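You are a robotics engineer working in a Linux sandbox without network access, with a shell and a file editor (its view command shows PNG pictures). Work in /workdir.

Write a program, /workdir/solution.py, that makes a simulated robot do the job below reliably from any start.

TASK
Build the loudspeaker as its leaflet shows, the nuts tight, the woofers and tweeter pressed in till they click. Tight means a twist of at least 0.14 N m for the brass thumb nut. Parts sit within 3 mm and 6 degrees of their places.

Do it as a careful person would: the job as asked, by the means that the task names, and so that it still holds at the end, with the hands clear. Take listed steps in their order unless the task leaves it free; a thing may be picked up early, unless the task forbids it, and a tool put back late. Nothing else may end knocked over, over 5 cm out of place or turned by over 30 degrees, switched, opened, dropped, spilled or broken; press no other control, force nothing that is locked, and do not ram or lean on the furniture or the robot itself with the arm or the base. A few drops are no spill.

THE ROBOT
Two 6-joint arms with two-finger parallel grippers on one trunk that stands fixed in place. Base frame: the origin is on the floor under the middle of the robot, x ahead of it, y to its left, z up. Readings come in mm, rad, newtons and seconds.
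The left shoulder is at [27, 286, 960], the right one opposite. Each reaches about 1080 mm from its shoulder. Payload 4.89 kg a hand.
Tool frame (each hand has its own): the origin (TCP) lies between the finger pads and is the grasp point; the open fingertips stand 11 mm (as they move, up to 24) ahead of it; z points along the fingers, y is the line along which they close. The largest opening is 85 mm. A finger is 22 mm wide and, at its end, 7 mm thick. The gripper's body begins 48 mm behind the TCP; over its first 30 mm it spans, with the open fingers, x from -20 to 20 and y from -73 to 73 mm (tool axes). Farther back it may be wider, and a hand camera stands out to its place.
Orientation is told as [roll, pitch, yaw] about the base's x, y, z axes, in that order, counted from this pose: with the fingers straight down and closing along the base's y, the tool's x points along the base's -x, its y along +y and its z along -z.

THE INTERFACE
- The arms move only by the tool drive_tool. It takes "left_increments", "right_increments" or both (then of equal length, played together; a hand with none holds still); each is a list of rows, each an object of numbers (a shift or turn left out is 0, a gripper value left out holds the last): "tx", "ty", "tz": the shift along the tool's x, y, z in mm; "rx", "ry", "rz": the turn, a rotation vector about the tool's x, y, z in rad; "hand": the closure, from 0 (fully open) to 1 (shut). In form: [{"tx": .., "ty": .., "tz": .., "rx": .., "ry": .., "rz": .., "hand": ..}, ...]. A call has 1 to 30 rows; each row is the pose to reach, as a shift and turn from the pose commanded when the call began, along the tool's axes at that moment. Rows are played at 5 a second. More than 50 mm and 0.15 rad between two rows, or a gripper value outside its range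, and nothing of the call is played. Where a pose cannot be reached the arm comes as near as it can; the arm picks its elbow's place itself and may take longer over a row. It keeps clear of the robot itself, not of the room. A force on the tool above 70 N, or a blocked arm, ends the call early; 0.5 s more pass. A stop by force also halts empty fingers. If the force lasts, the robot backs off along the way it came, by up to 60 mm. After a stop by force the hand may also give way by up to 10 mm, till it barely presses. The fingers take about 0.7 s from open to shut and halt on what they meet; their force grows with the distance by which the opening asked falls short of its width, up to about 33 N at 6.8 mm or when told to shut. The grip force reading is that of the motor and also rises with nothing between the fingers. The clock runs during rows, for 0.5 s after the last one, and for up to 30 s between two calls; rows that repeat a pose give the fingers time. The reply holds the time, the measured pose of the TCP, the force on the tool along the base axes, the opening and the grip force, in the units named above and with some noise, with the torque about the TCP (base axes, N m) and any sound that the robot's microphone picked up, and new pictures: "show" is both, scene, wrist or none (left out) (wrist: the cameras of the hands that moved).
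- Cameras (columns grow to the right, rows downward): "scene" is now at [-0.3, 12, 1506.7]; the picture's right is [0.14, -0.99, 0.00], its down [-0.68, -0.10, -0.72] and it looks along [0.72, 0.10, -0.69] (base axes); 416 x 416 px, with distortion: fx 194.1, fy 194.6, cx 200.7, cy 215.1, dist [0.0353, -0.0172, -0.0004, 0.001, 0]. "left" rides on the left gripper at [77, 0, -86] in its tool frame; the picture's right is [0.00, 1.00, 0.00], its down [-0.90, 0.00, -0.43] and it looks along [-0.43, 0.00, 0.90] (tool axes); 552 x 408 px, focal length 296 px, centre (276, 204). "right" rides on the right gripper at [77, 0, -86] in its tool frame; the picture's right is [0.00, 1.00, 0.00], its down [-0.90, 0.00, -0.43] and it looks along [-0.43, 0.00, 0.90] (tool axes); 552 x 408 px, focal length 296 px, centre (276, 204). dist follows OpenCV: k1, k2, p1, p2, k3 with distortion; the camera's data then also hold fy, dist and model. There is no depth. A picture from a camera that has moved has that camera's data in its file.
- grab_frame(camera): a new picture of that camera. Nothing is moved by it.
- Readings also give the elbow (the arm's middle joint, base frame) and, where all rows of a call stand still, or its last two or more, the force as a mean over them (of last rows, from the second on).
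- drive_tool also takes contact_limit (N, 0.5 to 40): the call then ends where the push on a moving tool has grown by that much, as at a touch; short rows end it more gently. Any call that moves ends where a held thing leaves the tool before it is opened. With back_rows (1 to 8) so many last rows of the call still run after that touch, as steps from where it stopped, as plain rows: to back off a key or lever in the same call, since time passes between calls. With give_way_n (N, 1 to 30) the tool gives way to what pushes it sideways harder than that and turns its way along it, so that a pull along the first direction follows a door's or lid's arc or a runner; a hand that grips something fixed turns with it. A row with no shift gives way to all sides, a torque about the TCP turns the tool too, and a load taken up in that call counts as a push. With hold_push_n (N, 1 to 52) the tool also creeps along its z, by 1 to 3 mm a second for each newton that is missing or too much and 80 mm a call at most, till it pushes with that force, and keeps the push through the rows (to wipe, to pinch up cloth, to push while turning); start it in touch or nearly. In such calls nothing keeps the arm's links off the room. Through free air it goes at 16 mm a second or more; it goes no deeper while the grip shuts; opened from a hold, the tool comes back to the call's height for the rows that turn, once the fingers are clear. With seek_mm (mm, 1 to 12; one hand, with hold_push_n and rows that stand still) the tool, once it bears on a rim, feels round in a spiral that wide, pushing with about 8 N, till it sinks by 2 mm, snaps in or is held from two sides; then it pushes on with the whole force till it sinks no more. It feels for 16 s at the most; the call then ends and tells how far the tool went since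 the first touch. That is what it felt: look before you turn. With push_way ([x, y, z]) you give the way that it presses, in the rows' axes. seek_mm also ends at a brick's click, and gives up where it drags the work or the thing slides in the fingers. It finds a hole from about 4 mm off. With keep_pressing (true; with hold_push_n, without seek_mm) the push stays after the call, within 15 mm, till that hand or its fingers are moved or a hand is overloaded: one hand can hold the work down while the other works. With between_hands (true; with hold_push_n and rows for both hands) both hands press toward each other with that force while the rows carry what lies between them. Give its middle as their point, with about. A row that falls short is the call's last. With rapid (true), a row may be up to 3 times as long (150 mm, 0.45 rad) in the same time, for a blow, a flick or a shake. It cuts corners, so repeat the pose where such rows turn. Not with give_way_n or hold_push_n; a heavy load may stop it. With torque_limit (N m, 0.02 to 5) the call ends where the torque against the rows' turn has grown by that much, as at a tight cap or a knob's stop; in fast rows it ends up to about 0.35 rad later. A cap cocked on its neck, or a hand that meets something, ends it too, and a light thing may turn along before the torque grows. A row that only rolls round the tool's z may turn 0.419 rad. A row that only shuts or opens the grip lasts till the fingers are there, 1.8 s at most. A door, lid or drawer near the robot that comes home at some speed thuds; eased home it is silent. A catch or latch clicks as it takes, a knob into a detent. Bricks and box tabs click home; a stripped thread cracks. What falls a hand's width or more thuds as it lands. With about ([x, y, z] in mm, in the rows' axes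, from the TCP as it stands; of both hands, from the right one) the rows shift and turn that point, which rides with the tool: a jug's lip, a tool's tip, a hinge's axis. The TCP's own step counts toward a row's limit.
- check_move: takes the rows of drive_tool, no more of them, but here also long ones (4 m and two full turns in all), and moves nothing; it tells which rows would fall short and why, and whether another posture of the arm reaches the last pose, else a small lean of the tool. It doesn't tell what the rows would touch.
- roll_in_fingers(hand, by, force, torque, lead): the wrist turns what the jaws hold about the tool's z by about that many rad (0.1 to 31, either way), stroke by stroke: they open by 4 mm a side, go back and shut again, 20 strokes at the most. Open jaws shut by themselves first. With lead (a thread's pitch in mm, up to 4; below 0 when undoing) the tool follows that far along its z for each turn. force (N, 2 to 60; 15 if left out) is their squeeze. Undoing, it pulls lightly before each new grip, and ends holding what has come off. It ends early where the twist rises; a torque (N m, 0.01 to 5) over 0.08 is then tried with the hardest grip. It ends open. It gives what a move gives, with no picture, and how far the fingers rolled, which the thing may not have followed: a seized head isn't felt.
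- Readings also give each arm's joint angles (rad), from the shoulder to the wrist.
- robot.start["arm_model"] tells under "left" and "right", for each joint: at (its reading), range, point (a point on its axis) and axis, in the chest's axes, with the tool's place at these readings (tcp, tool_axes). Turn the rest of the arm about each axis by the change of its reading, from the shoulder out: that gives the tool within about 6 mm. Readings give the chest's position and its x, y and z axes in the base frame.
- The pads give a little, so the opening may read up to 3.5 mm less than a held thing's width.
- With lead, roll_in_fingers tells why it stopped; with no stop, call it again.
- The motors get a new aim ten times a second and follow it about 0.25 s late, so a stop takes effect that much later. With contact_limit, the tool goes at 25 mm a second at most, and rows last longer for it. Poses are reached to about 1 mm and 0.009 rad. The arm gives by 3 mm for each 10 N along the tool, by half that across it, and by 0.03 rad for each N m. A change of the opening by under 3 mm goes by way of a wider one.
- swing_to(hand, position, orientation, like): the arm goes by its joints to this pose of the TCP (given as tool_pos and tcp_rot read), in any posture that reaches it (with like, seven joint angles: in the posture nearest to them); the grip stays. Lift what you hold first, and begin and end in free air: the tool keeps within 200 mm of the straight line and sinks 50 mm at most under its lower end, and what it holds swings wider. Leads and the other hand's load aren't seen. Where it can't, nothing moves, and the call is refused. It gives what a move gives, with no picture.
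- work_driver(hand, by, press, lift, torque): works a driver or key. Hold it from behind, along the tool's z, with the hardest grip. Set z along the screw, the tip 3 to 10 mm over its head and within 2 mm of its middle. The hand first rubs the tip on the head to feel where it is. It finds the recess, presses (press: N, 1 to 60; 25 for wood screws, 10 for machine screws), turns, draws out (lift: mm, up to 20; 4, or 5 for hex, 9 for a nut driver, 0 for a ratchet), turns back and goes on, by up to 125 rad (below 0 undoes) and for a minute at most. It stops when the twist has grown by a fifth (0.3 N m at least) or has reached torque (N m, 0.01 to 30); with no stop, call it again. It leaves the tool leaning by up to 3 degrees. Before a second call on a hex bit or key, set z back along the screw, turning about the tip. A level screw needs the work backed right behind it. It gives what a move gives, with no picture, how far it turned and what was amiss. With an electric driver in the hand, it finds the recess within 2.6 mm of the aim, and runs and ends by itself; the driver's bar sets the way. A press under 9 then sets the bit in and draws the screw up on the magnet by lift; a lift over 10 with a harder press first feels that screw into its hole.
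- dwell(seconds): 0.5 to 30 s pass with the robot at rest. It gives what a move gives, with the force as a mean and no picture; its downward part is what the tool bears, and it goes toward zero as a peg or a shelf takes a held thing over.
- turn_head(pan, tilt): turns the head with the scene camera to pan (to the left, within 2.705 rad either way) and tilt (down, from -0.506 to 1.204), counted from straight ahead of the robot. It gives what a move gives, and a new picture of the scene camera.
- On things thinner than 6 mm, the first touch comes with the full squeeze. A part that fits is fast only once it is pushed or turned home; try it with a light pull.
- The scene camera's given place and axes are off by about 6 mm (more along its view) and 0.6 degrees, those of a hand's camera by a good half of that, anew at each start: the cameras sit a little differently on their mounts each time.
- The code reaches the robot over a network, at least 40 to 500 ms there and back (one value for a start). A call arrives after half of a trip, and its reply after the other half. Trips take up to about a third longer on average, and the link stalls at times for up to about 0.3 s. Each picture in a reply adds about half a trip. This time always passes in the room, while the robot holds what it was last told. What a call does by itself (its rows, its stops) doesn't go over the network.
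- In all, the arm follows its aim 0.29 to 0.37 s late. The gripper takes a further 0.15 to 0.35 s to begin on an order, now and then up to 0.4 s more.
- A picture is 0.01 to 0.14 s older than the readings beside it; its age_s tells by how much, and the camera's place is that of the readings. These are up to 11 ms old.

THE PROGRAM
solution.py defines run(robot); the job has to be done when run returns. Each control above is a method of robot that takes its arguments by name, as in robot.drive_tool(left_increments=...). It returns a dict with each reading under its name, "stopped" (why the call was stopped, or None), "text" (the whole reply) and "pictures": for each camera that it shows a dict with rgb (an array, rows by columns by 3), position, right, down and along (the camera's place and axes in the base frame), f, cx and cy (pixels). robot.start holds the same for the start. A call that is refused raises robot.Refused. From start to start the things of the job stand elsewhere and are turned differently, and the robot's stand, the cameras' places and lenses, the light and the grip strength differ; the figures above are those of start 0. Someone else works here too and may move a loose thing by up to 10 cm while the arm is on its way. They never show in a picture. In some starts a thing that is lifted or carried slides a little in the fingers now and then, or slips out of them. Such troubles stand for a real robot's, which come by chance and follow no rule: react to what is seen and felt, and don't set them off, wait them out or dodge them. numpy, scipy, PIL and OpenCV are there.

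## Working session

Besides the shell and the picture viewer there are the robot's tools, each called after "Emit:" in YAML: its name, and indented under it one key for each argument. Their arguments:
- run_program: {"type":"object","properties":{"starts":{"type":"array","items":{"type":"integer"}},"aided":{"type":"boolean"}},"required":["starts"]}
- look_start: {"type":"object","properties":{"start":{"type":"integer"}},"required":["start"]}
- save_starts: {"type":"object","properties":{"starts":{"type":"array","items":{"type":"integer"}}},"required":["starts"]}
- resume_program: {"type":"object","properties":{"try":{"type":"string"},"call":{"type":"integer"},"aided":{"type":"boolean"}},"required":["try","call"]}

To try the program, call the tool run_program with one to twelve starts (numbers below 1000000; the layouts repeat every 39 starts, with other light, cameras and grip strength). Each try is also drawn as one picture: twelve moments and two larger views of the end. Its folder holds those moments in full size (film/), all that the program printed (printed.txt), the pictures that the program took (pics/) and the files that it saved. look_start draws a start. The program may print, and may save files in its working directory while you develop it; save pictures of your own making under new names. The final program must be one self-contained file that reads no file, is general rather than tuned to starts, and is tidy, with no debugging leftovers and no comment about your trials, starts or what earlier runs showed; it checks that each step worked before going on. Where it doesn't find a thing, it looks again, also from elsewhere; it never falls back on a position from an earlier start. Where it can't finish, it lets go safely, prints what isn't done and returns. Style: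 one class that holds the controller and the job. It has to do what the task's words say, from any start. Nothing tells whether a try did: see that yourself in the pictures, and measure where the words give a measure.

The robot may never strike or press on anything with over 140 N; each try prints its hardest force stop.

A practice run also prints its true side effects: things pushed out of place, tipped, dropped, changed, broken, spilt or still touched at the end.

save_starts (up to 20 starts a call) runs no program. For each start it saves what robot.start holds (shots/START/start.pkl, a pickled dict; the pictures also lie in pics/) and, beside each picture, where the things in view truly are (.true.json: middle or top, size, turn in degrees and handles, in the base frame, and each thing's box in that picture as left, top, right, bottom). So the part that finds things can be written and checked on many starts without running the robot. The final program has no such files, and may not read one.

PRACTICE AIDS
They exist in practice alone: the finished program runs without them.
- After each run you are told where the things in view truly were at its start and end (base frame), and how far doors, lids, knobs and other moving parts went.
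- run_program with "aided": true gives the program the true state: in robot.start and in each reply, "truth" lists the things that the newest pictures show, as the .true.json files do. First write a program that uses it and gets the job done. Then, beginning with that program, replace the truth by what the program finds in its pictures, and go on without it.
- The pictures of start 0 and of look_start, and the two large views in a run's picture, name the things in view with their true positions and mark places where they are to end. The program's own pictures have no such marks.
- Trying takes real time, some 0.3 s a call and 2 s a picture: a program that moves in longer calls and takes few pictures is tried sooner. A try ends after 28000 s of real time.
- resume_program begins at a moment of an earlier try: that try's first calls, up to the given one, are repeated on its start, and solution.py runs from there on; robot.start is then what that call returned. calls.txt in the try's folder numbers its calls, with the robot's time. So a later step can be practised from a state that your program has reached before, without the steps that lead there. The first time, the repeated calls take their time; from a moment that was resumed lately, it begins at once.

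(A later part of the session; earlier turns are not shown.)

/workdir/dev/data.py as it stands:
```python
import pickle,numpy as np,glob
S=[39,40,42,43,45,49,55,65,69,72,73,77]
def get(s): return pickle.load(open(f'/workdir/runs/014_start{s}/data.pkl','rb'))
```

Emit:
run_program:
  starts: [92,93,94,95,96,97,98,99,100,101,102,103]

```text
start 92: the program ran to its end; ended at 1643 s after 477 calls; force stops 0; side effects: none; picture: runs/031_start92/film.png
truly, at the start (base frame, mm): speaker cabinet middle [828.0, -36.0, 788.0], turned -87.0 degrees; cabinet brace middle [701.0, 361.0, 778.0], turned -2.0 degrees; cabinet brace middle [695.0, 221.0, 778.0], turned -2.0 degrees; crossover board middle [866.0, -241.0, 760.0], turned -48.0 degrees; damping pad middle [706.0, 32.0, 750.0], turned -43.0 degrees; damping pad middle [757.0, 279.0, 758.0], turned 78.0 degrees; front baffle middle [898.0, 283.0, 764.0], turned -92.0 degrees; woofer middle [733.0, -468.0, 766.0], turned 117.0 degrees; woofer middle [636.0, -345.0, 762.0], turned 174.0 degrees; tweeter middle [948.0, -102.0, 753.0], turned 9.0 degrees; brass thumb nut middle [783.0, -227.0, 754.0], turned -94.0 degrees; brass thumb nut middle [655.0, -275.0, 754.0], turned 142.0 degrees; brass thumb nut middle [701.0, -320.0, 754.0], turned 85.0 degrees; brass thumb nut middle [921.0, -416.0, 754.0], turned 52.0 degrees; speaker panel board middle [828.0, 286.0, 750.0], turned -92.0 degrees; speaker parts board middle [811.0, -332.0, 744.0], turned -86.0 degrees
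truly, at the end (base frame, mm): speaker cabinet middle [752.0, -37.0, 788.0], turned -88.0 degrees; cabinet brace middle [754.0, -74.0, 782.0], turned -88.0 degrees; cabinet brace middle [750.0, 0.0, 782.0], turned -88.0 degrees; crossover board middle [752.0, -37.0, 768.0], turned -88.0 degrees; damping pad middle [755.0, -112.0, 762.0], turned -87.0 degrees; damping pad middle [749.0, 37.0, 762.0], turned 92.0 degrees; front baffle middle [751.0, -37.0, 819.0], turned -88.0 degrees; woofer middle [748.0, 35.0, 815.0], turned -150.0 degrees; woofer middle [754.0, -109.0, 815.0], turned -110.0 degrees; tweeter middle [751.0, -37.0, 820.0], turned 10.0 degrees; brass thumb nut middle [799.0, -148.0, 830.0], turned -126.0 degrees; brass thumb nut middle [714.0, -151.0, 830.0], turned 110.0 degrees
The loudspeaker is built.

start 93: the program ran to its end; ended at 1673 s after 457 calls; force stops 0; side effects: none; picture: runs/031_start93/film.png
truly, at the start (base frame, mm): speaker cabinet middle [834.0, 12.0, 788.0], turned -11.0 degrees; cabinet brace middle [673.0, 420.0, 778.0], turned 0.0 degrees; cabinet brace middle [674.0, 280.0, 778.0], turned 0.0 degrees; crossover board middle [944.0, -189.0, 760.0], turned 7.0 degrees; damping pad middle [764.0, 497.0, 756.0], turned 134.0 degrees; damping pad middle [690.0, 148.0, 750.0], turned -79.0 degrees; front baffle middle [873.0, 351.0, 764.0], turned -90.0 degrees; woofer middle [712.0, -198.0, 766.0], turned 86.0 degrees; woofer middle [813.0, -246.0, 766.0], turned -168.0 degrees; tweeter middle [834.0, -446.0, 753.0], turned -56.0 degrees; brass thumb nut middle [878.0, -265.0, 754.0], turned 168.0 degrees; brass thumb nut middle [959.0, -109.0, 754.0], turned 166.0 degrees; brass thumb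 nut middle [799.0, -323.0, 754.0], turned 174.0 degrees; brass thumb nut middle [829.0, -151.0, 754.0], turned 116.0 degrees; speaker parts board middle [828.0, -226.0, 744.0], turned -91.0 degrees; speaker panel board middle [803.0, 351.0, 750.0], turned -90.0 degrees
truly, at the end (base frame, mm): speaker cabinet middle [744.0, 57.0, 788.0], turned -55.0 degrees; cabinet brace middle [766.0, 27.0, 782.0], turned -55.0 degrees; cabinet brace middle [723.0, 87.0, 782.0], turned 125.0 degrees; crossover board middle [745.0, 57.0, 768.0], turned 125.0 degrees; damping pad middle [702.0, 118.0, 762.0], turned 125.0 degrees; damping pad middle [787.0, -4.0, 762.0], turned -55.0 degrees; front baffle middle [745.0, 57.0, 819.0], turned -55.0 degrees; woofer middle [786.0, -2.0, 815.0], turned 30.0 degrees; woofer middle [703.0, 116.0, 815.0], turned 152.0 degrees; tweeter middle [745.0, 57.0, 820.0], turned -51.0 degrees; brass thumb nut middle [774.0, -59.0, 830.0], turned 143.0 degrees; brass thumb nut middle [714.0, 174.0, 830.0], turned 157.0 degrees; brass thumb nut middle [844.0, -10.0, 830.0], turned 92.0 degrees
The loudspeaker is built.

start 94: the program ran to its end; ended at 1693 s after 492 calls; force stops 0; side effects: none; picture: runs/031_start94/film.png
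truly, at the start (base frame, mm): speaker cabinet middle [801.0, -27.0, 788.0], turned -91.0 degrees; cabinet brace middle [656.0, 358.0, 778.0], turned -3.0 degrees; cabinet brace middle [649.0, 218.0, 778.0], turned -3.0 degrees; damping pad middle [704.0, 329.0, 758.0], turned -169.0 degrees; damping pad middle [672.0, -28.0, 750.0], turned 98.0 degrees; front baffle middle [852.0, 277.0, 764.0], turned -93.0 degrees; woofer middle [714.0, -216.0, 766.0], turned 73.0 degrees; woofer middle [907.0, -342.0, 766.0], turned -164.0 degrees; tweeter middle [653.0, -488.0, 757.0], turned 114.0 degrees; brass thumb nut middle [706.0, 65.0, 746.0], turned -81.0 degrees; brass thumb nut middle [703.0, -134.0, 746.0], turned -131.0 degrees; brass thumb nut middle [809.0, -360.0, 754.0], turned 24.0 degrees; brass thumb nut middle [619.0, -313.0, 754.0], turned -24.0 degrees; speaker panel board middle [782.0, 281.0, 750.0], turned -93.0 degrees; speaker parts board middle [766.0, -323.0, 744.0], turned -90.0 degrees
truly, at the end (base frame, mm): speaker cabinet middle [802.0, -29.0, 788.0], turned -90.0 degrees; cabinet brace middle [802.0, -66.0, 782.0], turned -90.0 degrees; crossover board middle [802.0, -29.0, 768.0], turned 90.0 degrees; damping pad middle [802.0, 46.0, 762.0], turned 90.0 degrees; damping pad middle [802.0, -105.0, 762.0], turned 89.0 degrees; front baffle middle [802.0, -29.0, 819.0], turned -90.0 degrees; woofer middle [802.0, -101.0, 815.0], turned 146.0 degrees; woofer middle [803.0, 43.0, 815.0], turned -89.0 degrees; tweeter middle [802.0, -29.0, 820.0], turned -154.0 degrees; brass thumb nut middle [845.0, 83.0, 830.0], turned -125.0 degrees; brass thumb nut middle [759.0, -141.0, 830.0], turned -160.0 degrees; brass thumb nut middle [760.0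, 84.0, 830.0], turned -55.0 degrees
The loudspeaker is built.

start 95: the program ran to its end; ended at 1499 s after 390 calls; force stops 0; side effects: none; picture: runs/031_start95/film.png
truly, at the start (base frame, mm): speaker cabinet middle [827.0, 122.0, 788.0], turned -82.0 degrees; cabinet brace middle [658.0, 500.0, 778.0], turned 1.0 degrees; cabinet brace middle [661.0, 360.0, 778.0], turned 1.0 degrees; crossover board middle [929.0, -203.0, 760.0], turned -113.0 degrees; damping pad middle [750.0, 557.0, 758.0], turned -28.0 degrees; damping pad middle [717.0, 366.0, 758.0], turned 15.0 degrees; front baffle middle [860.0, 434.0, 764.0], turned -89.0 degrees; woofer middle [770.0, -337.0, 763.0], turned 100.0 degrees; woofer middle [807.0, -156.0, 766.0], turned 46.0 degrees; tweeter middle [948.0, 22.0, 753.0], turned 13.0 degrees; brass thumb nut middle [832.0, -306.0, 754.0], turned 97.0 degrees; brass thumb nut middle [667.0, 164.0, 746.0], turned 24.0 degrees; brass thumb nut middle [651.0, -169.0, 754.0], turned -46.0 degrees; brass thumb nut middle [677.0, -222.0, 754.0], turned 41.0 degrees; speaker panel board middle [790.0, 433.0, 750.0], turned -89.0 degrees; speaker parts board middle [791.0, -185.0, 744.0], turned -88.0 degrees
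truly, at the end (base frame, mm): speaker cabinet middle [737.0, 93.0, 788.0], turned -82.0 degrees; crossover board middle [737.0, 93.0, 768.0], turned -82.0 degrees; damping pad middle [727.0, 168.0, 762.0], turned -83.0 degrees; front baffle middle [737.0, 93.0, 819.0], turned -82.0 degrees; woofer middle [770.0, -337.0, 763.0], turned 100.0 degrees; woofer middle [807.0, -156.0, 766.0], turned 46.0 degrees; tweeter middle [948.0, 22.0, 753.0], turned 13.0 degrees; brass thumb nut middle [832.0, -306.0, 754.0], turned 97.0 degrees; brass thumb nut middle [651.0, -169.0, 754.0], turned -46.0 degrees
Setback: the thumb nut slipped out of the fingers.
Setback: the thumb nut does not get tight.
Setback: there is no way to grip the thumb nut.
Setback: there is no way to grip the thumb nut.
Setback: there is no way to grip the thumb nut.
Setback: there is no way to grip the thumb nut.
Gave up: too many setbacks. Not fitted: 4 x thumb nut, 1 x tweeter, 2 x woofer.

start 96: the program ran to its end; ended at 1828 s after 522 calls; force stops 0; side effects: none; picture: runs/031_start96/film.png
truly, at the start (base frame, mm): speaker cabinet middle [879.0, 69.0, 788.0], turned -96.0 degrees; cabinet brace middle [680.0, 471.0, 778.0], turned 3.0 degrees; cabinet brace middle [686.0, 331.0, 778.0], turned 3.0 degrees; crossover board middle [934.0, -207.0, 760.0], turned -24.0 degrees; damping pad middle [763.0, 436.0, 758.0], turned 125.0 degrees; damping pad middle [721.0, 111.0, 750.0], turned -143.0 degrees; front baffle middle [882.0, 410.0, 764.0], turned -87.0 degrees; woofer middle [853.0, -121.0, 766.0], turned 80.0 degrees; woofer middle [680.0, -13.0, 758.0], turned 174.0 degrees; tweeter middle [750.0, -55.0, 753.0], turned 7.0 degrees; brass thumb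 nut middle [918.0, -407.0, 746.0], turned -31.0 degrees; brass thumb nut middle [729.0, -271.0, 754.0], turned -9.0 degrees; brass thumb nut middle [692.0, -371.0, 751.0], turned 179.0 degrees; brass thumb nut middle [843.0, -257.0, 754.0], turned 43.0 degrees; speaker parts board middle [816.0, -223.0, 744.0], turned -90.0 degrees
truly, at the end (base frame, mm): speaker cabinet middle [773.0, 57.0, 788.0], turned -79.0 degrees; cabinet brace middle [781.0, 21.0, 782.0], turned -79.0 degrees; cabinet brace middle [766.0, 93.0, 782.0], turned -79.0 degrees; crossover board middle [774.0, 58.0, 768.0], turned -79.0 degrees; damping pad middle [787.0, -15.0, 762.0], turned 101.0 degrees; damping pad middle [758.0, 131.0, 762.0], turned -79.0 degrees; front baffle middle [773.0, 57.0, 819.0], turned -79.0 degrees; woofer middle [787.0, -13.0, 815.0], turned 45.0 degrees; woofer middle [759.0, 128.0, 815.0], turned -130.0 degrees; tweeter middle [773.0, 57.0, 820.0], turned 3.0 degrees; brass thumb nut middle [753.0, -62.0, 830.0], turned -47.0 degrees; brass thumb nut middle [793.0, 176.0, 830.0], turned -75.0 degrees; brass thumb nut middle [837.0, -45.0, 830.0], turned 8.0 degrees
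The loudspeaker is built.

start 97: the program ran to its end; ended at 701 s after 184 calls; force stops 0; side effects: none; picture: runs/031_start97/film.png
truly, at the start (base frame, mm): speaker cabinet middle [838.0, 84.0, 788.0], turned -92.0 degrees; cabinet brace middle [660.0, 466.0, 778.0], turned 2.0 degrees; cabinet brace middle [666.0, 326.0, 778.0], turned 2.0 degrees; crossover board middle [901.0, -314.0, 760.0], turned -142.0 degrees; damping pad middle [699.0, 168.0, 750.0], turned -149.0 degrees; damping pad middle [762.0, 383.0, 758.0], turned 20.0 degrees; front baffle middle [863.0, 404.0, 764.0], turned -88.0 degrees; woofer middle [872.0, -418.0, 758.0], turned 167.0 degrees; woofer middle [965.0, -183.0, 766.0], turned -8.0 degrees; tweeter middle [722.0, -34.0, 753.0], turned 147.0 degrees; brass thumb nut middle [855.0, -124.0, 754.0], turned 159.0 degrees; brass thumb nut middle [664.0, 25.0, 746.0], turned -59.0 degrees; brass thumb nut middle [729.0, -227.0, 754.0], turned 134.0 degrees; brass thumb nut middle [867.0, -181.0, 754.0], turned 112.0 degrees; speaker panel board middle [793.0, 401.0, 750.0], turned -88.0 degrees
truly, at the end (base frame, mm): speaker cabinet middle [749.0, 55.0, 788.0], turned -92.0 degrees; cabinet brace middle [660.0, 466.0, 778.0], turned 2.0 degrees; cabinet brace middle [666.0, 326.0, 778.0], turned 2.0 degrees; crossover board middle [752.0, 115.0, 764.0], turned 107.0 degrees; damping pad middle [707.0, -145.0, 758.0], turned -120.0 degrees; damping pad middle [762.0, 383.0, 758.0], turned 20.0 degrees; front baffle middle [863.0, 404.0, 764.0], turned -88.0 degrees; woofer middle [872.0, -418.0, 758.0], turned 167.0 degrees; woofer middle [965.0, -183.0, 766.0], turned -8.0 degrees; tweeter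 middle [776.0, -315.0, 761.0], turned 91.0 degrees; brass thumb nut middle [664.0, 25.0, 746.0], turned -59.0 degrees
Setback: the tweeter slipped out of the fingers.
Setback: the crossover board slipped out of the fingers.
Setback: there is no way to grip the crossover board.
Setback: there is no way to grip the crossover board.
Setback: there is no way to grip the crossover board.
Setback: there is no way to grip the crossover board.
Setback: there is no way to grip the crossover board.
Gave up: too many setbacks. Not fitted: 1 x crossover board, 2 x damping pad, 2 x brace, 1 x baffle, 4 x thumb nut, 1 x tweeter, 2 x woofer.

start 98: the program ran to its end; ended at 1752 s after 480 calls; force stops 0; side effects: none; picture: runs/031_start98/film.png
truly, at the start (base frame, mm): speaker cabinet middle [843.0, 18.0, 788.0], turned 70.0 degrees; cabinet brace middle [632.0, 394.0, 778.0], turned 2.0 degrees; cabinet brace middle [636.0, 254.0, 778.0], turned 2.0 degrees; crossover board middle [679.0, -46.0, 752.0], turned -15.0 degrees; damping pad middle [711.0, 354.0, 758.0], turned -112.0 degrees; damping pad middle [626.0, 107.0, 750.0], turned 174.0 degrees; front baffle middle [834.0, 330.0, 764.0], turned -88.0 degrees; woofer middle [737.0, -247.0, 766.0], turned 1.0 degrees; woofer middle [819.0, -175.0, 766.0], turned -162.0 degrees; tweeter middle [838.0, -348.0, 761.0], turned -13.0 degrees; brass thumb nut middle [611.0, 13.0, 746.0], turned 55.0 degrees; brass thumb nut middle [761.0, -439.0, 746.0], turned -13.0 degrees; brass thumb nut middle [663.0, -269.0, 754.0], turned -70.0 degrees; brass thumb nut middle [816.0, -416.0, 750.0], turned 120.0 degrees; speaker panel board middle [764.0, 328.0, 750.0], turned -88.0 degrees; speaker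 parts board middle [766.0, -273.0, 744.0], turned -90.0 degrees
truly, at the end (base frame, mm): speaker cabinet middle [783.0, 29.0, 788.0], turned 103.0 degrees; front baffle middle [783.0, 29.0, 819.0], turned -77.0 degrees; woofer middle [799.0, -41.0, 815.0], turned -62.0 degrees; woofer middle [767.0, 99.0, 815.0], turned -88.0 degrees; tweeter middle [783.0, 29.0, 820.0], turned -13.0 degrees; brass thumb nut middle [799.0, 148.0, 830.0], turned 11.0 degrees; brass thumb nut middle [767.0, -90.0, 830.0], turned -44.0 degrees; brass thumb nut middle [850.0, -71.0, 830.0], turned -102.0 degrees; brass thumb nut middle [716.0, 129.0, 830.0], turned -167.0 degrees
The loudspeaker is built.

start 99: the program ran to its end; ended at 1738 s after 511 calls; force stops 0; side effects: none; picture: runs/031_start99/film.png
truly, at the start (base frame, mm): speaker cabinet middle [723.0, 41.0, 788.0], turned -41.0 degrees; cabinet brace middle [620.0, 410.0, 778.0], turned 2.0 degrees; cabinet brace middle [626.0, 271.0, 778.0], turned 2.0 degrees; crossover board middle [816.0, -290.0, 760.0], turned 46.0 degrees; damping pad middle [644.0, 505.0, 754.0], turned -179.0 degrees; damping pad middle [680.0, 283.0, 758.0], turned 116.0 degrees; front baffle middle [822.0, 349.0, 764.0], turned -88.0 degrees; woofer middle [692.0, -347.0, 766.0], turned -51.0 degrees; woofer middle [889.0, -481.0, 758.0], turned -38.0 degrees; tweeter middle [630.0, -188.0, 761.0], turned 95.0 degrees; brass thumb nut middle [679.0, -507.0, 746.0], turned 99.0 degrees; brass thumb nut middle [745.0, -213.0, 754.0], turned -104.0 degrees; brass thumb nut middle [793.0, -191.0, 754.0], turned -163.0 degrees; brass thumb nut middle [908.0, -222.0, 754.0], turned 141.0 degrees; speaker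 panel board middle [753.0, 346.0, 750.0], turned -88.0 degrees; speaker parts board middle [758.0, -273.0, 744.0], turned -91.0 degrees
truly, at the end (base frame, mm): speaker cabinet middle [723.0, 41.0, 788.0], turned -41.0 degrees; cabinet brace middle [751.0, 17.0, 782.0], turned -41.0 degrees; cabinet brace middle [696.0, 65.0, 782.0], turned -41.0 degrees; crossover board middle [724.0, 41.0, 768.0], turned 139.0 degrees; damping pad middle [779.0, -8.0, 762.0], turned 139.0 degrees; damping pad middle [667.0, 90.0, 762.0], turned 139.0 degrees; front baffle middle [723.0, 41.0, 819.0], turned -41.0 degrees; woofer middle [777.0, -6.0, 815.0], turned -78.0 degrees; woofer middle [669.0, 89.0, 815.0], turned -50.0 degrees; tweeter middle [723.0, 41.0, 820.0], turned 101.0 degrees; brass thumb nut middle [836.0, -1.0, 830.0], turned -134.0 degrees; brass thumb nut middle [779.0, -65.0, 830.0], turned -137.0 degrees
Setback: the baffle does not go into its seat.
Setback: the thumb nut slipped out of the fingers.
The loudspeaker is built.

start 100: the program ran to its end; ended at 1662 s after 497 calls; force stops 0; side effects: none; picture: runs/031_start100/film.png
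truly, at the start (base frame, mm): speaker cabinet middle [847.0, 29.0, 788.0], turned -107.0 degrees; cabinet brace middle [753.0, 403.0, 778.0], turned 1.0 degrees; cabinet brace middle [757.0, 263.0, 778.0], turned 1.0 degrees; crossover board middle [902.0, -204.0, 760.0], turned 101.0 degrees; damping pad middle [819.0, 449.0, 758.0], turned -34.0 degrees; damping pad middle [835.0, 275.0, 758.0], turned -89.0 degrees; front baffle middle [955.0, 338.0, 764.0], turned -89.0 degrees; woofer middle [861.0, -475.0, 758.0], turned -127.0 degrees; woofer middle [784.0, -351.0, 766.0], turned 90.0 degrees; tweeter middle [758.0, -270.0, 761.0], turned 130.0 degrees; brass thumb nut middle [895.0, -330.0, 754.0], turned -21.0 degrees; brass thumb nut middle [1029.0, -215.0, 750.0], turned 57.0 degrees; brass thumb nut middle [934.0, -140.0, 754.0], turned -37.0 degrees; brass thumb nut middle [960.0, -293.0, 754.0], turned 48.0 degrees; speaker parts board middle [866.0, -273.0, 744.0], turned -90.0 degrees
truly, at the end (base frame, mm): speaker cabinet middle [729.0, 1.0, 788.0], turned -90.0 degrees; cabinet brace middle [729.0, -36.0, 782.0], turned -90.0 degrees; cabinet brace middle [729.0, 37.0, 782.0], turned 90.0 degrees; crossover board middle [729.0, 1.0, 768.0], turned 90.0 degrees; damping pad middle [728.0, -74.0, 762.0], turned -90.0 degrees; damping pad middle [730.0, 75.0, 762.0], turned -91.0 degrees; front baffle middle [730.0, 0.0, 819.0], turned -90.0 degrees; woofer middle [730.0, 72.0, 815.0], turned -40.0 degrees; woofer middle [729.0, -72.0, 815.0], turned 165.0 degrees; tweeter middle [730.0, 0.0, 820.0], turned 130.0 degrees; brass thumb nut middle [686.0, -112.0, 830.0], turned 14.0 degrees
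The loudspeaker is built.

start 101: the program ran to its end; ended at 1868 s after 465 calls; force stops 0; side effects: none; picture: runs/031_start101/film.png
truly, at the start (base frame, mm): speaker cabinet middle [847.0, -26.0, 788.0], turned 89.0 degrees; cabinet brace middle [640.0, 384.0, 778.0], turned -6.0 degrees; cabinet brace middle [625.0, 245.0, 778.0], turned -6.0 degrees; crossover board middle [830.0, -389.0, 760.0], turned 23.0 degrees; damping pad middle [673.0, 267.0, 758.0], turned -2.0 degrees; damping pad middle [658.0, 71.0, 750.0], turned -136.0 degrees; front baffle middle [832.0, 294.0, 764.0], turned -96.0 degrees; woofer middle [863.0, -235.0, 766.0], turned 13.0 degrees; woofer middle [660.0, -64.0, 758.0], turned 97.0 degrees; tweeter middle [669.0, -401.0, 761.0], turned 47.0 degrees; brass thumb nut middle [758.0, -276.0, 754.0], turned -58.0 degrees; brass thumb nut middle [688.0, 0.0, 746.0], turned -12.0 degrees; brass thumb nut middle [752.0, -18.0, 746.0], turned 20.0 degrees; brass thumb nut middle [711.0, -204.0, 754.0], turned 171.0 degrees; speaker panel board middle [762.0, 301.0, 750.0], turned -96.0 degrees; speaker parts board middle [766.0, -323.0, 744.0], turned -90.0 degrees
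truly, at the end (base frame, mm): speaker cabinet middle [786.0, -12.0, 788.0], turned 89.0 degrees; damping pad middle [786.0, -87.0, 762.0], turned -91.0 degrees; front baffle middle [786.0, -13.0, 819.0], turned -91.0 degrees; woofer middle [787.0, 59.0, 815.0], turned 88.0 degrees; woofer middle [785.0, -85.0, 815.0], turned 51.0 degrees; tweeter middle [786.0, -13.0, 820.0], turned 46.0 degrees; brass thumb nut middle [742.0, -124.0, 830.0], turned -1.0 degrees
The loudspeaker is built.

start 102: the program ran to its end; ended at 2136 s after 632 calls; force stops 0; side effects: none; picture: runs/031_start102/film.png
truly, at the start (base frame, mm): speaker cabinet middle [936.0, 126.0, 788.0], turned -85.0 degrees; cabinet brace middle [746.0, 511.0, 778.0], turned -2.0 degrees; cabinet brace middle [741.0, 371.0, 778.0], turned -2.0 degrees; crossover board middle [775.0, 21.0, 752.0], turned -4.0 degrees; damping pad middle [737.0, 235.0, 750.0], turned -31.0 degrees; damping pad middle [807.0, 415.0, 758.0], turned -80.0 degrees; front baffle middle [943.0, 433.0, 764.0], turned -92.0 degrees; woofer middle [956.0, -231.0, 766.0], turned 20.0 degrees; woofer middle [819.0, -310.0, 766.0], turned -14.0 degrees; tweeter middle [714.0, -143.0, 761.0], turned 163.0 degrees; brass thumb nut middle [754.0, 121.0, 746.0], turned -10.0 degrees; brass thumb nut middle [1031.0, -5.0, 746.0], turned -107.0 degrees; brass thumb nut middle [914.0, -157.0, 754.0], turned -51.0 degrees; brass thumb nut middle [883.0, -218.0, 754.0], turned -50.0 degrees
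truly, at the end (base frame, mm): speaker cabinet middle [831.0, 94.0, 788.0], turned -102.0 degrees; cabinet brace middle [839.0, 130.0, 782.0], turned -102.0 degrees; damping pad middle [848.0, 167.0, 762.0], turned -102.0 degrees; front baffle middle [831.0, 93.0, 819.0], turned -102.0 degrees; woofer middle [847.0, 164.0, 815.0], turned -23.0 degrees; woofer middle [816.0, 23.0, 815.0], turned 48.0 degrees; tweeter middle [831.0, 93.0, 820.0], turned 163.0 degrees; brass thumb nut middle [814.0, 213.0, 830.0], turned -34.0 degrees; brass thumb nut middle [897.0, 195.0, 830.0], turned -86.0 degrees; brass thumb nut middle [849.0, -25.0, 830.0], turned -74.0 degrees; brass thumb nut middle [766.0, -7.0, 830.0], turned -81.0 degrees
Setback: the crossover board slipped out of the fingers.
Setback: the brace is not where it was.
Setback: the thumb nut slipped out of the fingers.
Setback: the thumb nut is not where it was.
The loudspeaker is built.

start 103: the program ran to its end; ended at 1635 s after 438 calls; force stops 0; side effects: none; picture: runs/031_start103/film.png
truly, at the start (base frame, mm): speaker cabinet middle [756.0, 95.0, 788.0], turned 40.0 degrees; cabinet brace middle [646.0, 468.0, 778.0], turned -3.0 degrees; cabinet brace middle [638.0, 329.0, 778.0], turned -3.0 degrees; crossover board middle [872.0, -165.0, 760.0], turned 16.0 degrees; damping pad middle [945.0, 347.0, 755.0], turned -72.0 degrees; damping pad middle [717.0, 507.0, 758.0], turned 144.0 degrees; front baffle middle [842.0, 387.0, 764.0], turned -93.0 degrees; woofer middle [653.0, -411.0, 758.0], turned -172.0 degrees; woofer middle [818.0, -345.0, 766.0], turned 9.0 degrees; tweeter middle [748.0, -357.0, 761.0], turned 167.0 degrees; brass thumb nut middle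 [661.0, -245.0, 754.0], turned -75.0 degrees; brass thumb nut middle [847.0, -60.0, 746.0], turned 122.0 degrees; brass thumb nut middle [712.0, -212.0, 754.0], turned -169.0 degrees; brass thumb nut middle [812.0, -236.0, 754.0], turned 44.0 degrees; speaker parts board middle [766.0, -223.0, 744.0], turned -90.0 degrees; speaker panel board middle [772.0, 391.0, 750.0], turned -93.0 degrees
truly, at the end (base frame, mm): speaker cabinet middle [666.0, 66.0, 788.0], turned 82.0 degrees; cabinet brace middle [661.0, 29.0, 782.0], turned -98.0 degrees; cabinet brace middle [671.0, 103.0, 782.0], turned -98.0 degrees; crossover board middle [666.0, 66.0, 768.0], turned 82.0 degrees; damping pad middle [677.0, 139.0, 762.0], turned -98.0 degrees; damping pad middle [656.0, -7.0, 762.0], turned 82.0 degrees; front baffle middle [665.0, 65.0, 819.0], turned -99.0 degrees; woofer middle [676.0, 137.0, 815.0], turned -90.0 degrees; woofer middle [655.0, -6.0, 815.0], turned 75.0 degrees; tweeter middle [665.0, 65.0, 820.0], turned 173.0 degrees; brass thumb nut middle [691.0, -52.0, 830.0], turned 100.0 degrees; brass thumb nut middle [640.0, 183.0, 830.0], turned 29.0 degrees
The loudspeaker is built.
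```

```bash
cd /workdir; python dev/odd.py 031
```

```text
== 031_start100 END calls 497 t 1662.4 real 2310 cpu 221
   cro1 dam1 dam1 bra2 bra1 baf2 thu2 thu4 thu5 thu1 twe2 woo2 woo1
== 031_start101 END calls 465 t 1868.0 real 2264 cpu 42
   cro5 dam1 dam1 bra2 bra4 baf5 thu1 thu2 thu1 thu5 twe1 woo1 woo1
== 031_start102 END calls 632 t 2135.5 real 2698 cpu 389
   #107 !! pick: the crossover board slipped out of the fingers
   #217 !! inspect: the brace is not where it was
   #270 touch_top -> proud 54.7 bra
   #274 touch_top -> proud 54.6 bra
   #277 touch_top -> proud 54.1 bra
   #416 STOP None ['thud'] [1017.8, -11.4, 879.3] [0.7, -0.6, 0.0] w 0.0
   #416 !! set_down: the thumb nut slipped out of the fingers
   #451 !! inspect: the thumb nut is not where it was
   cro1 dam2 dam1 bra2 bra2 baf3 thu1 thu3 thu1 thu4 twe2 woo1 woo1
== 031_start103 END calls 438 t 1635.0 real 2042 cpu 38
   cro2 dam1 dam1 bra2 bra3 baf4 thu9 thu4 thu1 thu1 twe1 woo1 woo1
== 031_start92 END calls 477 t 1643.2 real 2097 cpu 83
   cro1 dam1 dam1 bra2 bra2 baf3 thu4 thu2 thu4 thu5 twe1 woo2 woo1
== 031_start93 END calls 457 t 1672.5 real 2127 cpu 87
   cro1 dam1 dam1 bra3 bra2 baf2 thu1 thu2 thu1 thu3 twe1 woo1 woo1
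== 031_start94 END calls 492 t 1692.6 real 2070 cpu 49
   cro2 dam1 dam1 bra2 bra2 baf2 thu6 thu1 thu2 thu2 twe1 woo1 woo2
== 031_start95 END calls 390 t 1499.0 real 2067 cpu 269
   #263 STOP stopped in row 8 (left hand): the held thing left the tool  [756.3, -62.7, 879.7] [-0.8, -1.3, 1.2] w 0.0
   #263 !! insert: the thumb nut slipped out of the fingers
   #328 STOP None ['thud'] [763.9, 211.7, 862.5] [-0.2, 0.0, -0.4] w 31.7
   #350 !! tighten: the thumb nut does not get tight
   #361 !! pick: there is no way to grip the thumb nut
   cro3 dam1 dam1 bra2 bra2 baf4 thu2
== 031_start96 END calls 522 t 1828.3 real 2275 cpu 96
   cro1 dam1 dam1 bra2 bra1 baf9 thu1 thu1 thu1 thu1 twe1 woo2 woo1
== 031_start97 END calls 184 t 700.8 real 1491 cpu 688
   #51 STOP stopped in row 9 (right hand): the held thing left the tool ['thud'] [771.5, -146.9, 855.2] [-0.5, -0.3, 0.9] w 0.0
   #51 !! set_down: the tweeter slipped out of the fingers
   #135 !! insert: the crossover board slipped out of the fingers
   #146 !! pick: there is no way to grip the crossover board
   
== 031_start98 END calls 480 t 1751.9 real 2242 cpu 103
   cro1 dam1 dam1 bra2 bra2 baf12 thu1 thu1 thu1 thu5 twe2 woo1 woo1
== 031_start99 END calls 511 t 1737.5 real 2189 cpu 46
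   #231 !! insert: the baffle does not go into its seat
   #291 !! pick: the thumb nut slipped out of the fingers
   cro1 dam1 dam1 bra1 bra3 baf32F baf3 thu3 thu3 thu5 thu2 twe2 woo1 woo1
```

```bash
cd /workdir; cat dev/l.sh; dev/l.sh 031_start95 250 70
```

```text
#!/bin/bash
# l.sh <run> [from call] [lines]: the log, short
f=$(ls -d /workdir/runs/$1*/log.txt | tail -1)
awk -v a=${2:-0} '{if (match($0,/#[0-9]+/)) n=substr($0,RSTART+1,RLENGTH-1)+0; if (n>=a) print}' $f | grep -v -E ' fit |take_stock|track_cabinet|!! fit_next|recover' | sed -E 's/ +/ /g; s/ \([0-9.]+s\)//; s/ t[0-9]+ / /' | cut -c1-150 | head -${3:-40}
 #253 inspect -> thumb[ 720.9 -108.9 754.3] y0.0 T0.0 m0.76
 #262 pick -> True left w21.8 [ 719.6 -108.9 804.2] y-30 T0
 #262 insert (112.5, -42.5, 83)
 #263 STOP stopped in row 8 (left hand): the held thing left the tool; the commanded pose is now the measured one [756.3, -62.7, 879.7] [-0.8, -1.3, 1
 #263 !! insert: the thumb nut slipped out of the fingers
#269 fit_next thumb nut
 #269 pick thumb[ 687.5 -142.5 754.3] y-0.0 T0.0 m0.66 
 #274 inspect -> thumb[ 687.8 -144. 754. ] y-158.0 T178.2 m0.82
 #283 pick -> False left w21.9 [ 685.6 -141.5 801.6] y-90 T7
 #283 set_down 
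 #285 measure_load -> thumb[ 686.7 -143.8 855.1] y-137.0 T178.9 m0.00
 #290 pick thumb[864.7 96.3 752.1] y-15.0 T123.2 m0.00 
 #296 inspect -> thumb[860.3 90. 748.6] y-15.3 T177.2 m0.78
 #303 pick -> False left w21.3 [858.6 93.7 791.4] y-15 T6
 #303 set_down 
 #305 measure_load -> thumb[860.3 91.5 857.2] y20.4 T178.1 m0.00
 #309 pick thumb[864.7 96.3 752.3] y60.0 T123.2 m0.00 
 #315 inspect -> thumb[860.7 86.4 746.3] y-0.0 T0.0 m0.71
 #322 pick -> True left w21.1 [860.5 88.1 793.5] y-15 T0
 #322 insert (112.5, -42.5, 83)
 #324 measure_load -> thumb[763.8 211.5 852.1] y7.8 T1.7 m0.00
 #327 lower -> True stops [9. 9.] end [ 0.5 -2.6 9. ]
 #328 STOP None ['thud'] [763.9, 211.7, 862.5] [-0.2, 0.0, -0.4] w 31.7
 #328 tighten (112.5, -42.5, 83)
 #331 ROLL [764.3, 211.2, 853.8] fingers rolled: 10.489 strokes: 10
 #333 ROLL [764.6, 210.3, 853.9] fingers rolled: 17.279 strokes: 7
 #336 ROLL [764.8, 210.3, 854.7] fingers rolled: 10.996 strokes: 8
 #340 ROLL [764.8, 212.0, 855.2] fingers rolled: 9.442 strokes: 10
 #343 ROLL [763.6, 210.3, 853.8] fingers rolled: 14.137 strokes: 8
 #345 ROLL [763.5, 210.4, 855.1] fingers rolled: 14.608 strokes: 7
 #347 ROLL [763.5, 210.6, 854.9] fingers rolled: 13.788 strokes: 7
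 #350 ROLL [764.2, 210.4, 855.6] fingers rolled: 11.013 strokes: 8
 #350 !! tighten: the thumb nut does not get tight
#357 fit_next thumb nut
 #357 pick thumb[798.9 194.4 753.7] y-84.9 T94.6 m0.73 
 #361 inspect -> thumb[801.3 195. 753.1] y-127.8 T87.4 m0.62
 #361 !! pick: there is no way to grip the thumb nut
#366 fit_next thumb nut
 #366 pick thumb[801.3 195. 753.1] y-127.8 T87.4 m0.62 
 #370 inspect -> thumb[800.6 195.4 753.8] y-127.7 T86.4 m0.63
 #370 !! pick: there is no way to grip the thumb nut
#375 fit_next thumb nut
 #375 pick thumb[800.6 195.4 753.8] y-127.7 T86.4 m0.63 
 #379 inspect -> thumb[801.1 195.5 753. ] y-127.9 T87.4 m0.65
 #379 !! pick: there is no way to grip the thumb nut
#384 fit_next thumb nut
 #384 pick thumb[801.1 195.5 753. ] y-127.9 T87.4 m0.65 
 #388 inspect -> thumb[801.1 196. 753.6] y-128.3 T88.2 m0.62
 #388 !! pick: there is no way to grip the thumb nut
END calls 390 t 1499.0 real 2067 cpu 269
```

```bash
cd /workdir; dev/l.sh 031_start97 30 80; cat dev/lib.py dev/show.py
```

```text
#31 place_cabinet
 plan_slide (array([-90., -30.]), np.float64(0.0), 'right', ['tweet[721.9 -34.5 753.3] y-0.0 T0.0 m0.56', 'dampi[698.7 167.8 750. ] y30.4 T0.0 m0.69']
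 #35 pick tweet[721.9 -34.5 753.3] y-0.0 T0.0 m0.56 
 #40 inspect -> tweet[722.2 -34.3 753.3] y-0.0 T0.0 m0.61
 #48 pick -> True right w41.7 [722.3 -33.2 806.2] y15 T0
 #48 set_down [cabin[838. 83.7 788. ] y87.6 T0.0 m0.00 cabin[829. 80.7 788. ] y87.6 T0.0 m0.00]
 #50 measure_load -> tweet[719.7 -34. 863.5] y-0.3 T0.3 m0.00
 #51 STOP stopped in row 9 (right hand): the held thing left the tool; the commanded pose is now the measured one ['thud'] [771.5, -146.9, 855.2] [-0.
 #51 !! set_down: the tweeter slipped out of the fingers
 #51 !! place_cabinet: the tweeter slipped out of the fingers
#58 place_cabinet
 plan_slide (array([-90., -30.]), np.float64(0.0), 'right', ['dampi[698.7 167.8 750. ] y30.4 T0.0 m0.69', 'tweet[743.7 -63.9 756.4] y90.3 T65.3 m0.57'
 #63 pick dampi[698.7 167.8 750. ] y30.4 T0.0 m0.69 
 #67 inspect -> dampi[698.8 167.9 750.8] y30.8 T0.3 m0.76
 #75 pick -> True left w52.1 [698.9 167.9 798.3] y-59 T0
 #75 set_down [cabin[838. 83.7 788. ] y87.6 T0.0 m0.00 cabin[829. 80.7 788. ] y87.6 T0.0 m0.00]
 #77 measure_load -> dampi[698.3 167.2 860.1] y30.7 T0.6 m0.00
 #81 pick tweet[743.7 -63.9 756.4] y90.3 T65.3 m0.57 
 #86 inspect -> tweet[743.3 -63.9 757.1] y90.7 T63.1 m0.54
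 #93 pick -> False right w42.0 [734.4 -55. 804.6] y77 T27
 #93 set_down [cabin[838. 83.7 788. ] y87.6 T0.0 m0.00 cabin[829. 80.7 788. ] y87.6 T0.0 m0.00]
 #95 measure_load -> tweet[742.6 -65.1 867.1] y90.8 T62.9 m0.00
 plan_slide (array([-90., -30.]), np.float64(0.0), 'right', []) 0.2
 #105 slide_cabinet ..
 plan_slide None 0.2
#121 fit_next crossover board
 #121 pick cross[ 900.9 -314.3 759.8] y38.0 T0.0 m0.76 
 #127 inspect -> cross[ 901.1 -314.4 759.8] y38.1 T0.0 m0.75
 #134 pick -> True right w28.8 [ 901.8 -314.7 807.8] y-52 T0
 #134 insert (0, 0, 16)
 #135 !! insert: the crossover board slipped out of the fingers
#141 fit_next crossover board
 #141 pick cross[752.6 115.3 762.4] y-147.0 T177.8 m0.80 
 #146 inspect -> cross[752.4 114.5 763.4] y-64.4 T178.1 m0.74
 #146 !! pick: there is no way to grip the crossover board
#151 fit_next crossover board
 #151 pick cross[752.4 114.5 763.4] y-64.4 T178.1 m0.74 
 #155 inspect -> cross[752.3 114.6 763.8] y106.5 T178.1 m0.74
 #155 !! pick: there is no way to grip the crossover board
#160 fit_next crossover board
 #160 pick cross[752.3 114.6 763.8] y106.5 T178.1 m0.74 
 #164 inspect -> cross[752.4 114.8 763.9] y-53.2 T177.7 m0.73
 #164 !! pick: there is no way to grip the crossover board
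#169 fit_next crossover board
 #169 pick cross[752.4 114.8 763.9] y-53.2 T177.7 m0.73 
 #173 inspect -> cross[752.2 115. 763.9] y115.5 T177.5 m0.74
 #173 !! pick: there is no way to grip the crossover board
#178 fit_next crossover board
 #178 pick cross[752.2 115. 763.9] y115.5 T177.5 m0.74 
 #182 inspect -> cross[752.4 114.9 763.3] y120.7 T177.8 m0.75
 #182 !! pick: there is no way to grip the crossover board
END calls 184 t 700.8 real 1491 cpu 688
import sys,time,glob,pickle,copy; sys.path.insert(0,'/workdir/dev')
for f in sorted(glob.glob('/workdir/src/*.py')): exec(compile(open(f).read(),f,'exec'))
from data import *; from mont import mont
np.set_printoptions(precision=2,suppress=True,linewidth=200)
NAME={'speaker cabinet':CABINET,'front baffle':BAFFLE,'cabinet brace':BRACE,'damping pad':PAD,'crossover board':CROSSOVER,'woofer':WOOFER,'tweeter':TWEETER,'brass thumb nut':NUT,'speaker parts board':BOARD,'speaker panel board':BOARD}
def mkhands(wall=flat_pose(0,2000,0)): return [hand_of('left',1,wall),hand_of('right',-1,wall)]
def mkpic(p,hands):
    h=p['hand']; rd=p['rd']; tool=(np.array(rd[h+'_tool_pos'],float),Rotation.from_euler('xyz',rd[h+'_tcp_rot']).as_matrix()@FINGERS_DOWN)
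    q=picture_of(p,hands[h=='right'],tool,rd[h+'_grip_width']); q.rgb=p['rgb']; q.tag=p.get('tag'); return q
def truth_things(P):
    T=[]
    for p in P:
        for t in p['truth']:
            if t['name'] not in NAME: continue
            k=NAME[t['name']]; c=np.array(t['centre'],float)
            if any(u.kind is k and norm(u.c-c)<8 for u in T): continue
            T.append(SimpleNamespace(kind=k,c=c,tilt=t['tilt'],t=t,pose=(c-k.middle,spin(math.radians(t['yaw'])))))
    return T
def draw(things,pic,scale=2,others=()):
    im=cv2.resize(pic.rgb[...,::-1],None,fx=scale,fy=scale,interpolation=cv2.INTER_CUBIC)
    for t in things:
        pts,_=seen_edges(t,pic,[o for o in list(things)+list(others) if o is not t])
        for u in (project(pic,to_world(t.pose,pts))+.5)*scale-.5: cv2.circle(im,tuple(np.round(u*16).astype(int)),int(8 if scale<4 else 16),(255,255,0),-1,cv2.LINE_AA,4)
    return im
def crop(im,pic,pt,half,scale):
    u=(project(pic,pt)+.5)*scale; return cv2.getRectSubPix(im,(2*half,2*half),tuple(map(float,u)))
def loaded(s):
    cal=pickle.load(open('/workdir/dev/cal.pk','rb')); P=get(s); hands=mkhands()
    for h in hands: h.mount=cal[s][0][h.name]
    pics=[mkpic(p,hands) for p in P]
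    for h in hands: h.grey=table_grey([p for p in pics if p.hand is h][:6])
    return P,pics
KINDS={k.name:k for k in (*LEAFLET_ORDER,BRACE.stand,BAFFLE.stand)}
class Lazy(dict):
    def __getitem__(self,k):
        s=dict.__getitem__(self,k); D=self.D
        p=picture_of(s['shot'],D['hands'][s['hand']=='right'],s['tool'],s['width']); p.rgb=s['shot']['rgb']; p.truth=s['truth']; p.where=s['where']; p.call=s['call']; p.width=s['width']
        p.cabinet=s['cabinet'] and thing_at(CLOSED_CABINET if s['cabinet'][1] else CABINET,s['cabinet'][0])
        p.fitted=[seated(KINDS[k],p.cabinet,z) for k,z in s['filled']]; p.loose=[thing_at(KINDS[k],q) for k,q in s['loose']]
        p.held=s['load'] and thing_at(KINDS[s['load'][0]],compose(s['tool'],inverse(s['load'][1])))
        if p.held: blank_out(p.clear,p,points_of(p.held))
        return p
    def items(self): return ((k,self[k]) for k in self)
    def near(self,c): return min(self,key=lambda k:abs(k-c))
@functools.lru_cache(2)
def ran(d):
    """pictures of a logged run, by call number"""
    D=pickle.load(open(glob.glob(f'/workdir/runs/{d}*/data.pkl')[-1],'rb')); pics=Lazy({s['call']:s for s in D['shots']}); pics.D=D
    D['boards']=[thing_at(BOARD,b) for b in D['boards']]; D['stands']=[thing_at(KINDS[k],q) for k,q in D['stands']]; D['table']=D['table'] and thing_at(TABLE_TOP,D['table'])
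    return SimpleNamespace(**D),pics
def report(t,T):
    u=min([u for u in T if u.kind is t.kind],key=lambda u:norm(u.c-middle_of(t)),default=None)
    if u is None: return f"{t.kind.name[:3]} ?? m{t.match:.2f}",9
    e=norm((u.c-middle_of(t))[:2 if t.kind is BOARD else 3]); ti=math.degrees(tilt_of(t.pose[1])); dy=0 if t.kind.round else math.degrees(wrap(yaw_of(t.pose[1])-yaw_of(u.pose[1]),math.pi))
    bad=e>2.5 or abs(ti-u.tilt)>6 or abs(dy)>4
    return f"{'**' if bad else ''}{t.kind.name[:3]} m{t.match:.2f}"+(f" e{e:.1f} T{ti:.0f}/{u.tilt} y{dy:.0f}" if bad or u.tilt else ''),bad
def builder(run,call):
    """a SpeakerBuilder with the beliefs at a picture"""
    D,P=ran(run); p=P[call]; s=SpeakerBuilder.__new__(SpeakerBuilder); rec=[r for r in D.shots if r['call']==call][0]
    s.hands=D.hands; s.hand=p.hand; s.table=D.table; s.boards=D.boards; s.stands=D.stands; s.cabinet=p.cabinet; s.loose=p.loose
    s.filled=[(KINDS[k],[x for x in KINDS[k].seats if tuple(x)==tuple(z)][0]) for k,z in rec['filled']]
    s.load=rec['load'] and SimpleNamespace(kind=KINDS[rec['load'][0]],hold=rec['load'][1],width=rec['load'][2])
    s.readings={p.hand.name+'_tool_pos':p.tool[0],p.hand.name+'_tcp_rot':Rotation.from_matrix(p.tool[1]@FINGERS_DOWN).as_euler('xyz'),p.hand.name+'_grip_width':p.width}
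    return s,P
def desc(t): return f"{t.kind.name[:5]}{middle_of(t).round(1)} y{math.degrees(yaw_of(t.pose[1])):.1f} T{math.degrees(tilt_of(t.pose[1])):.1f} m{t.match:.2f}"
from lib import *
# show.py run calls... : pictures with the program's beliefs drawn in
D,P=ran(sys.argv[1]); ims=[]; calls=[P.near(int(a)) for a in sys.argv[2:] if a[0]!='-']; raw='-r' in sys.argv
for c in calls:
    p=P[c]; im=draw([] if raw else [t for t in [p.cabinet,*p.fitted,*p.loose] if t],p,1)
    if p.held and not raw:
        q=changed(p,clear=np.ones_like(p.clear)); pts,_=seen_edges(p.held,q,[gripper_at(p.tool,p.width,False)])
        for u in project(p,to_world(p.held.pose,pts)): cv2.circle(im,tuple(np.round(u*16).astype(int)),8,(0,0,255),-1,cv2.LINE_AA,4)
    ims.append(im)
mont(ims,min(3,len(ims)),'/workdir/v/a.png',labels=calls)
```

```bash
cd /workdir/dev; export OMP_NUM_THREADS=1; timeout 300 python show.py 031_start95 272 276 285 294 305 312 318 324 359 -r
```

```text
(no output)
```

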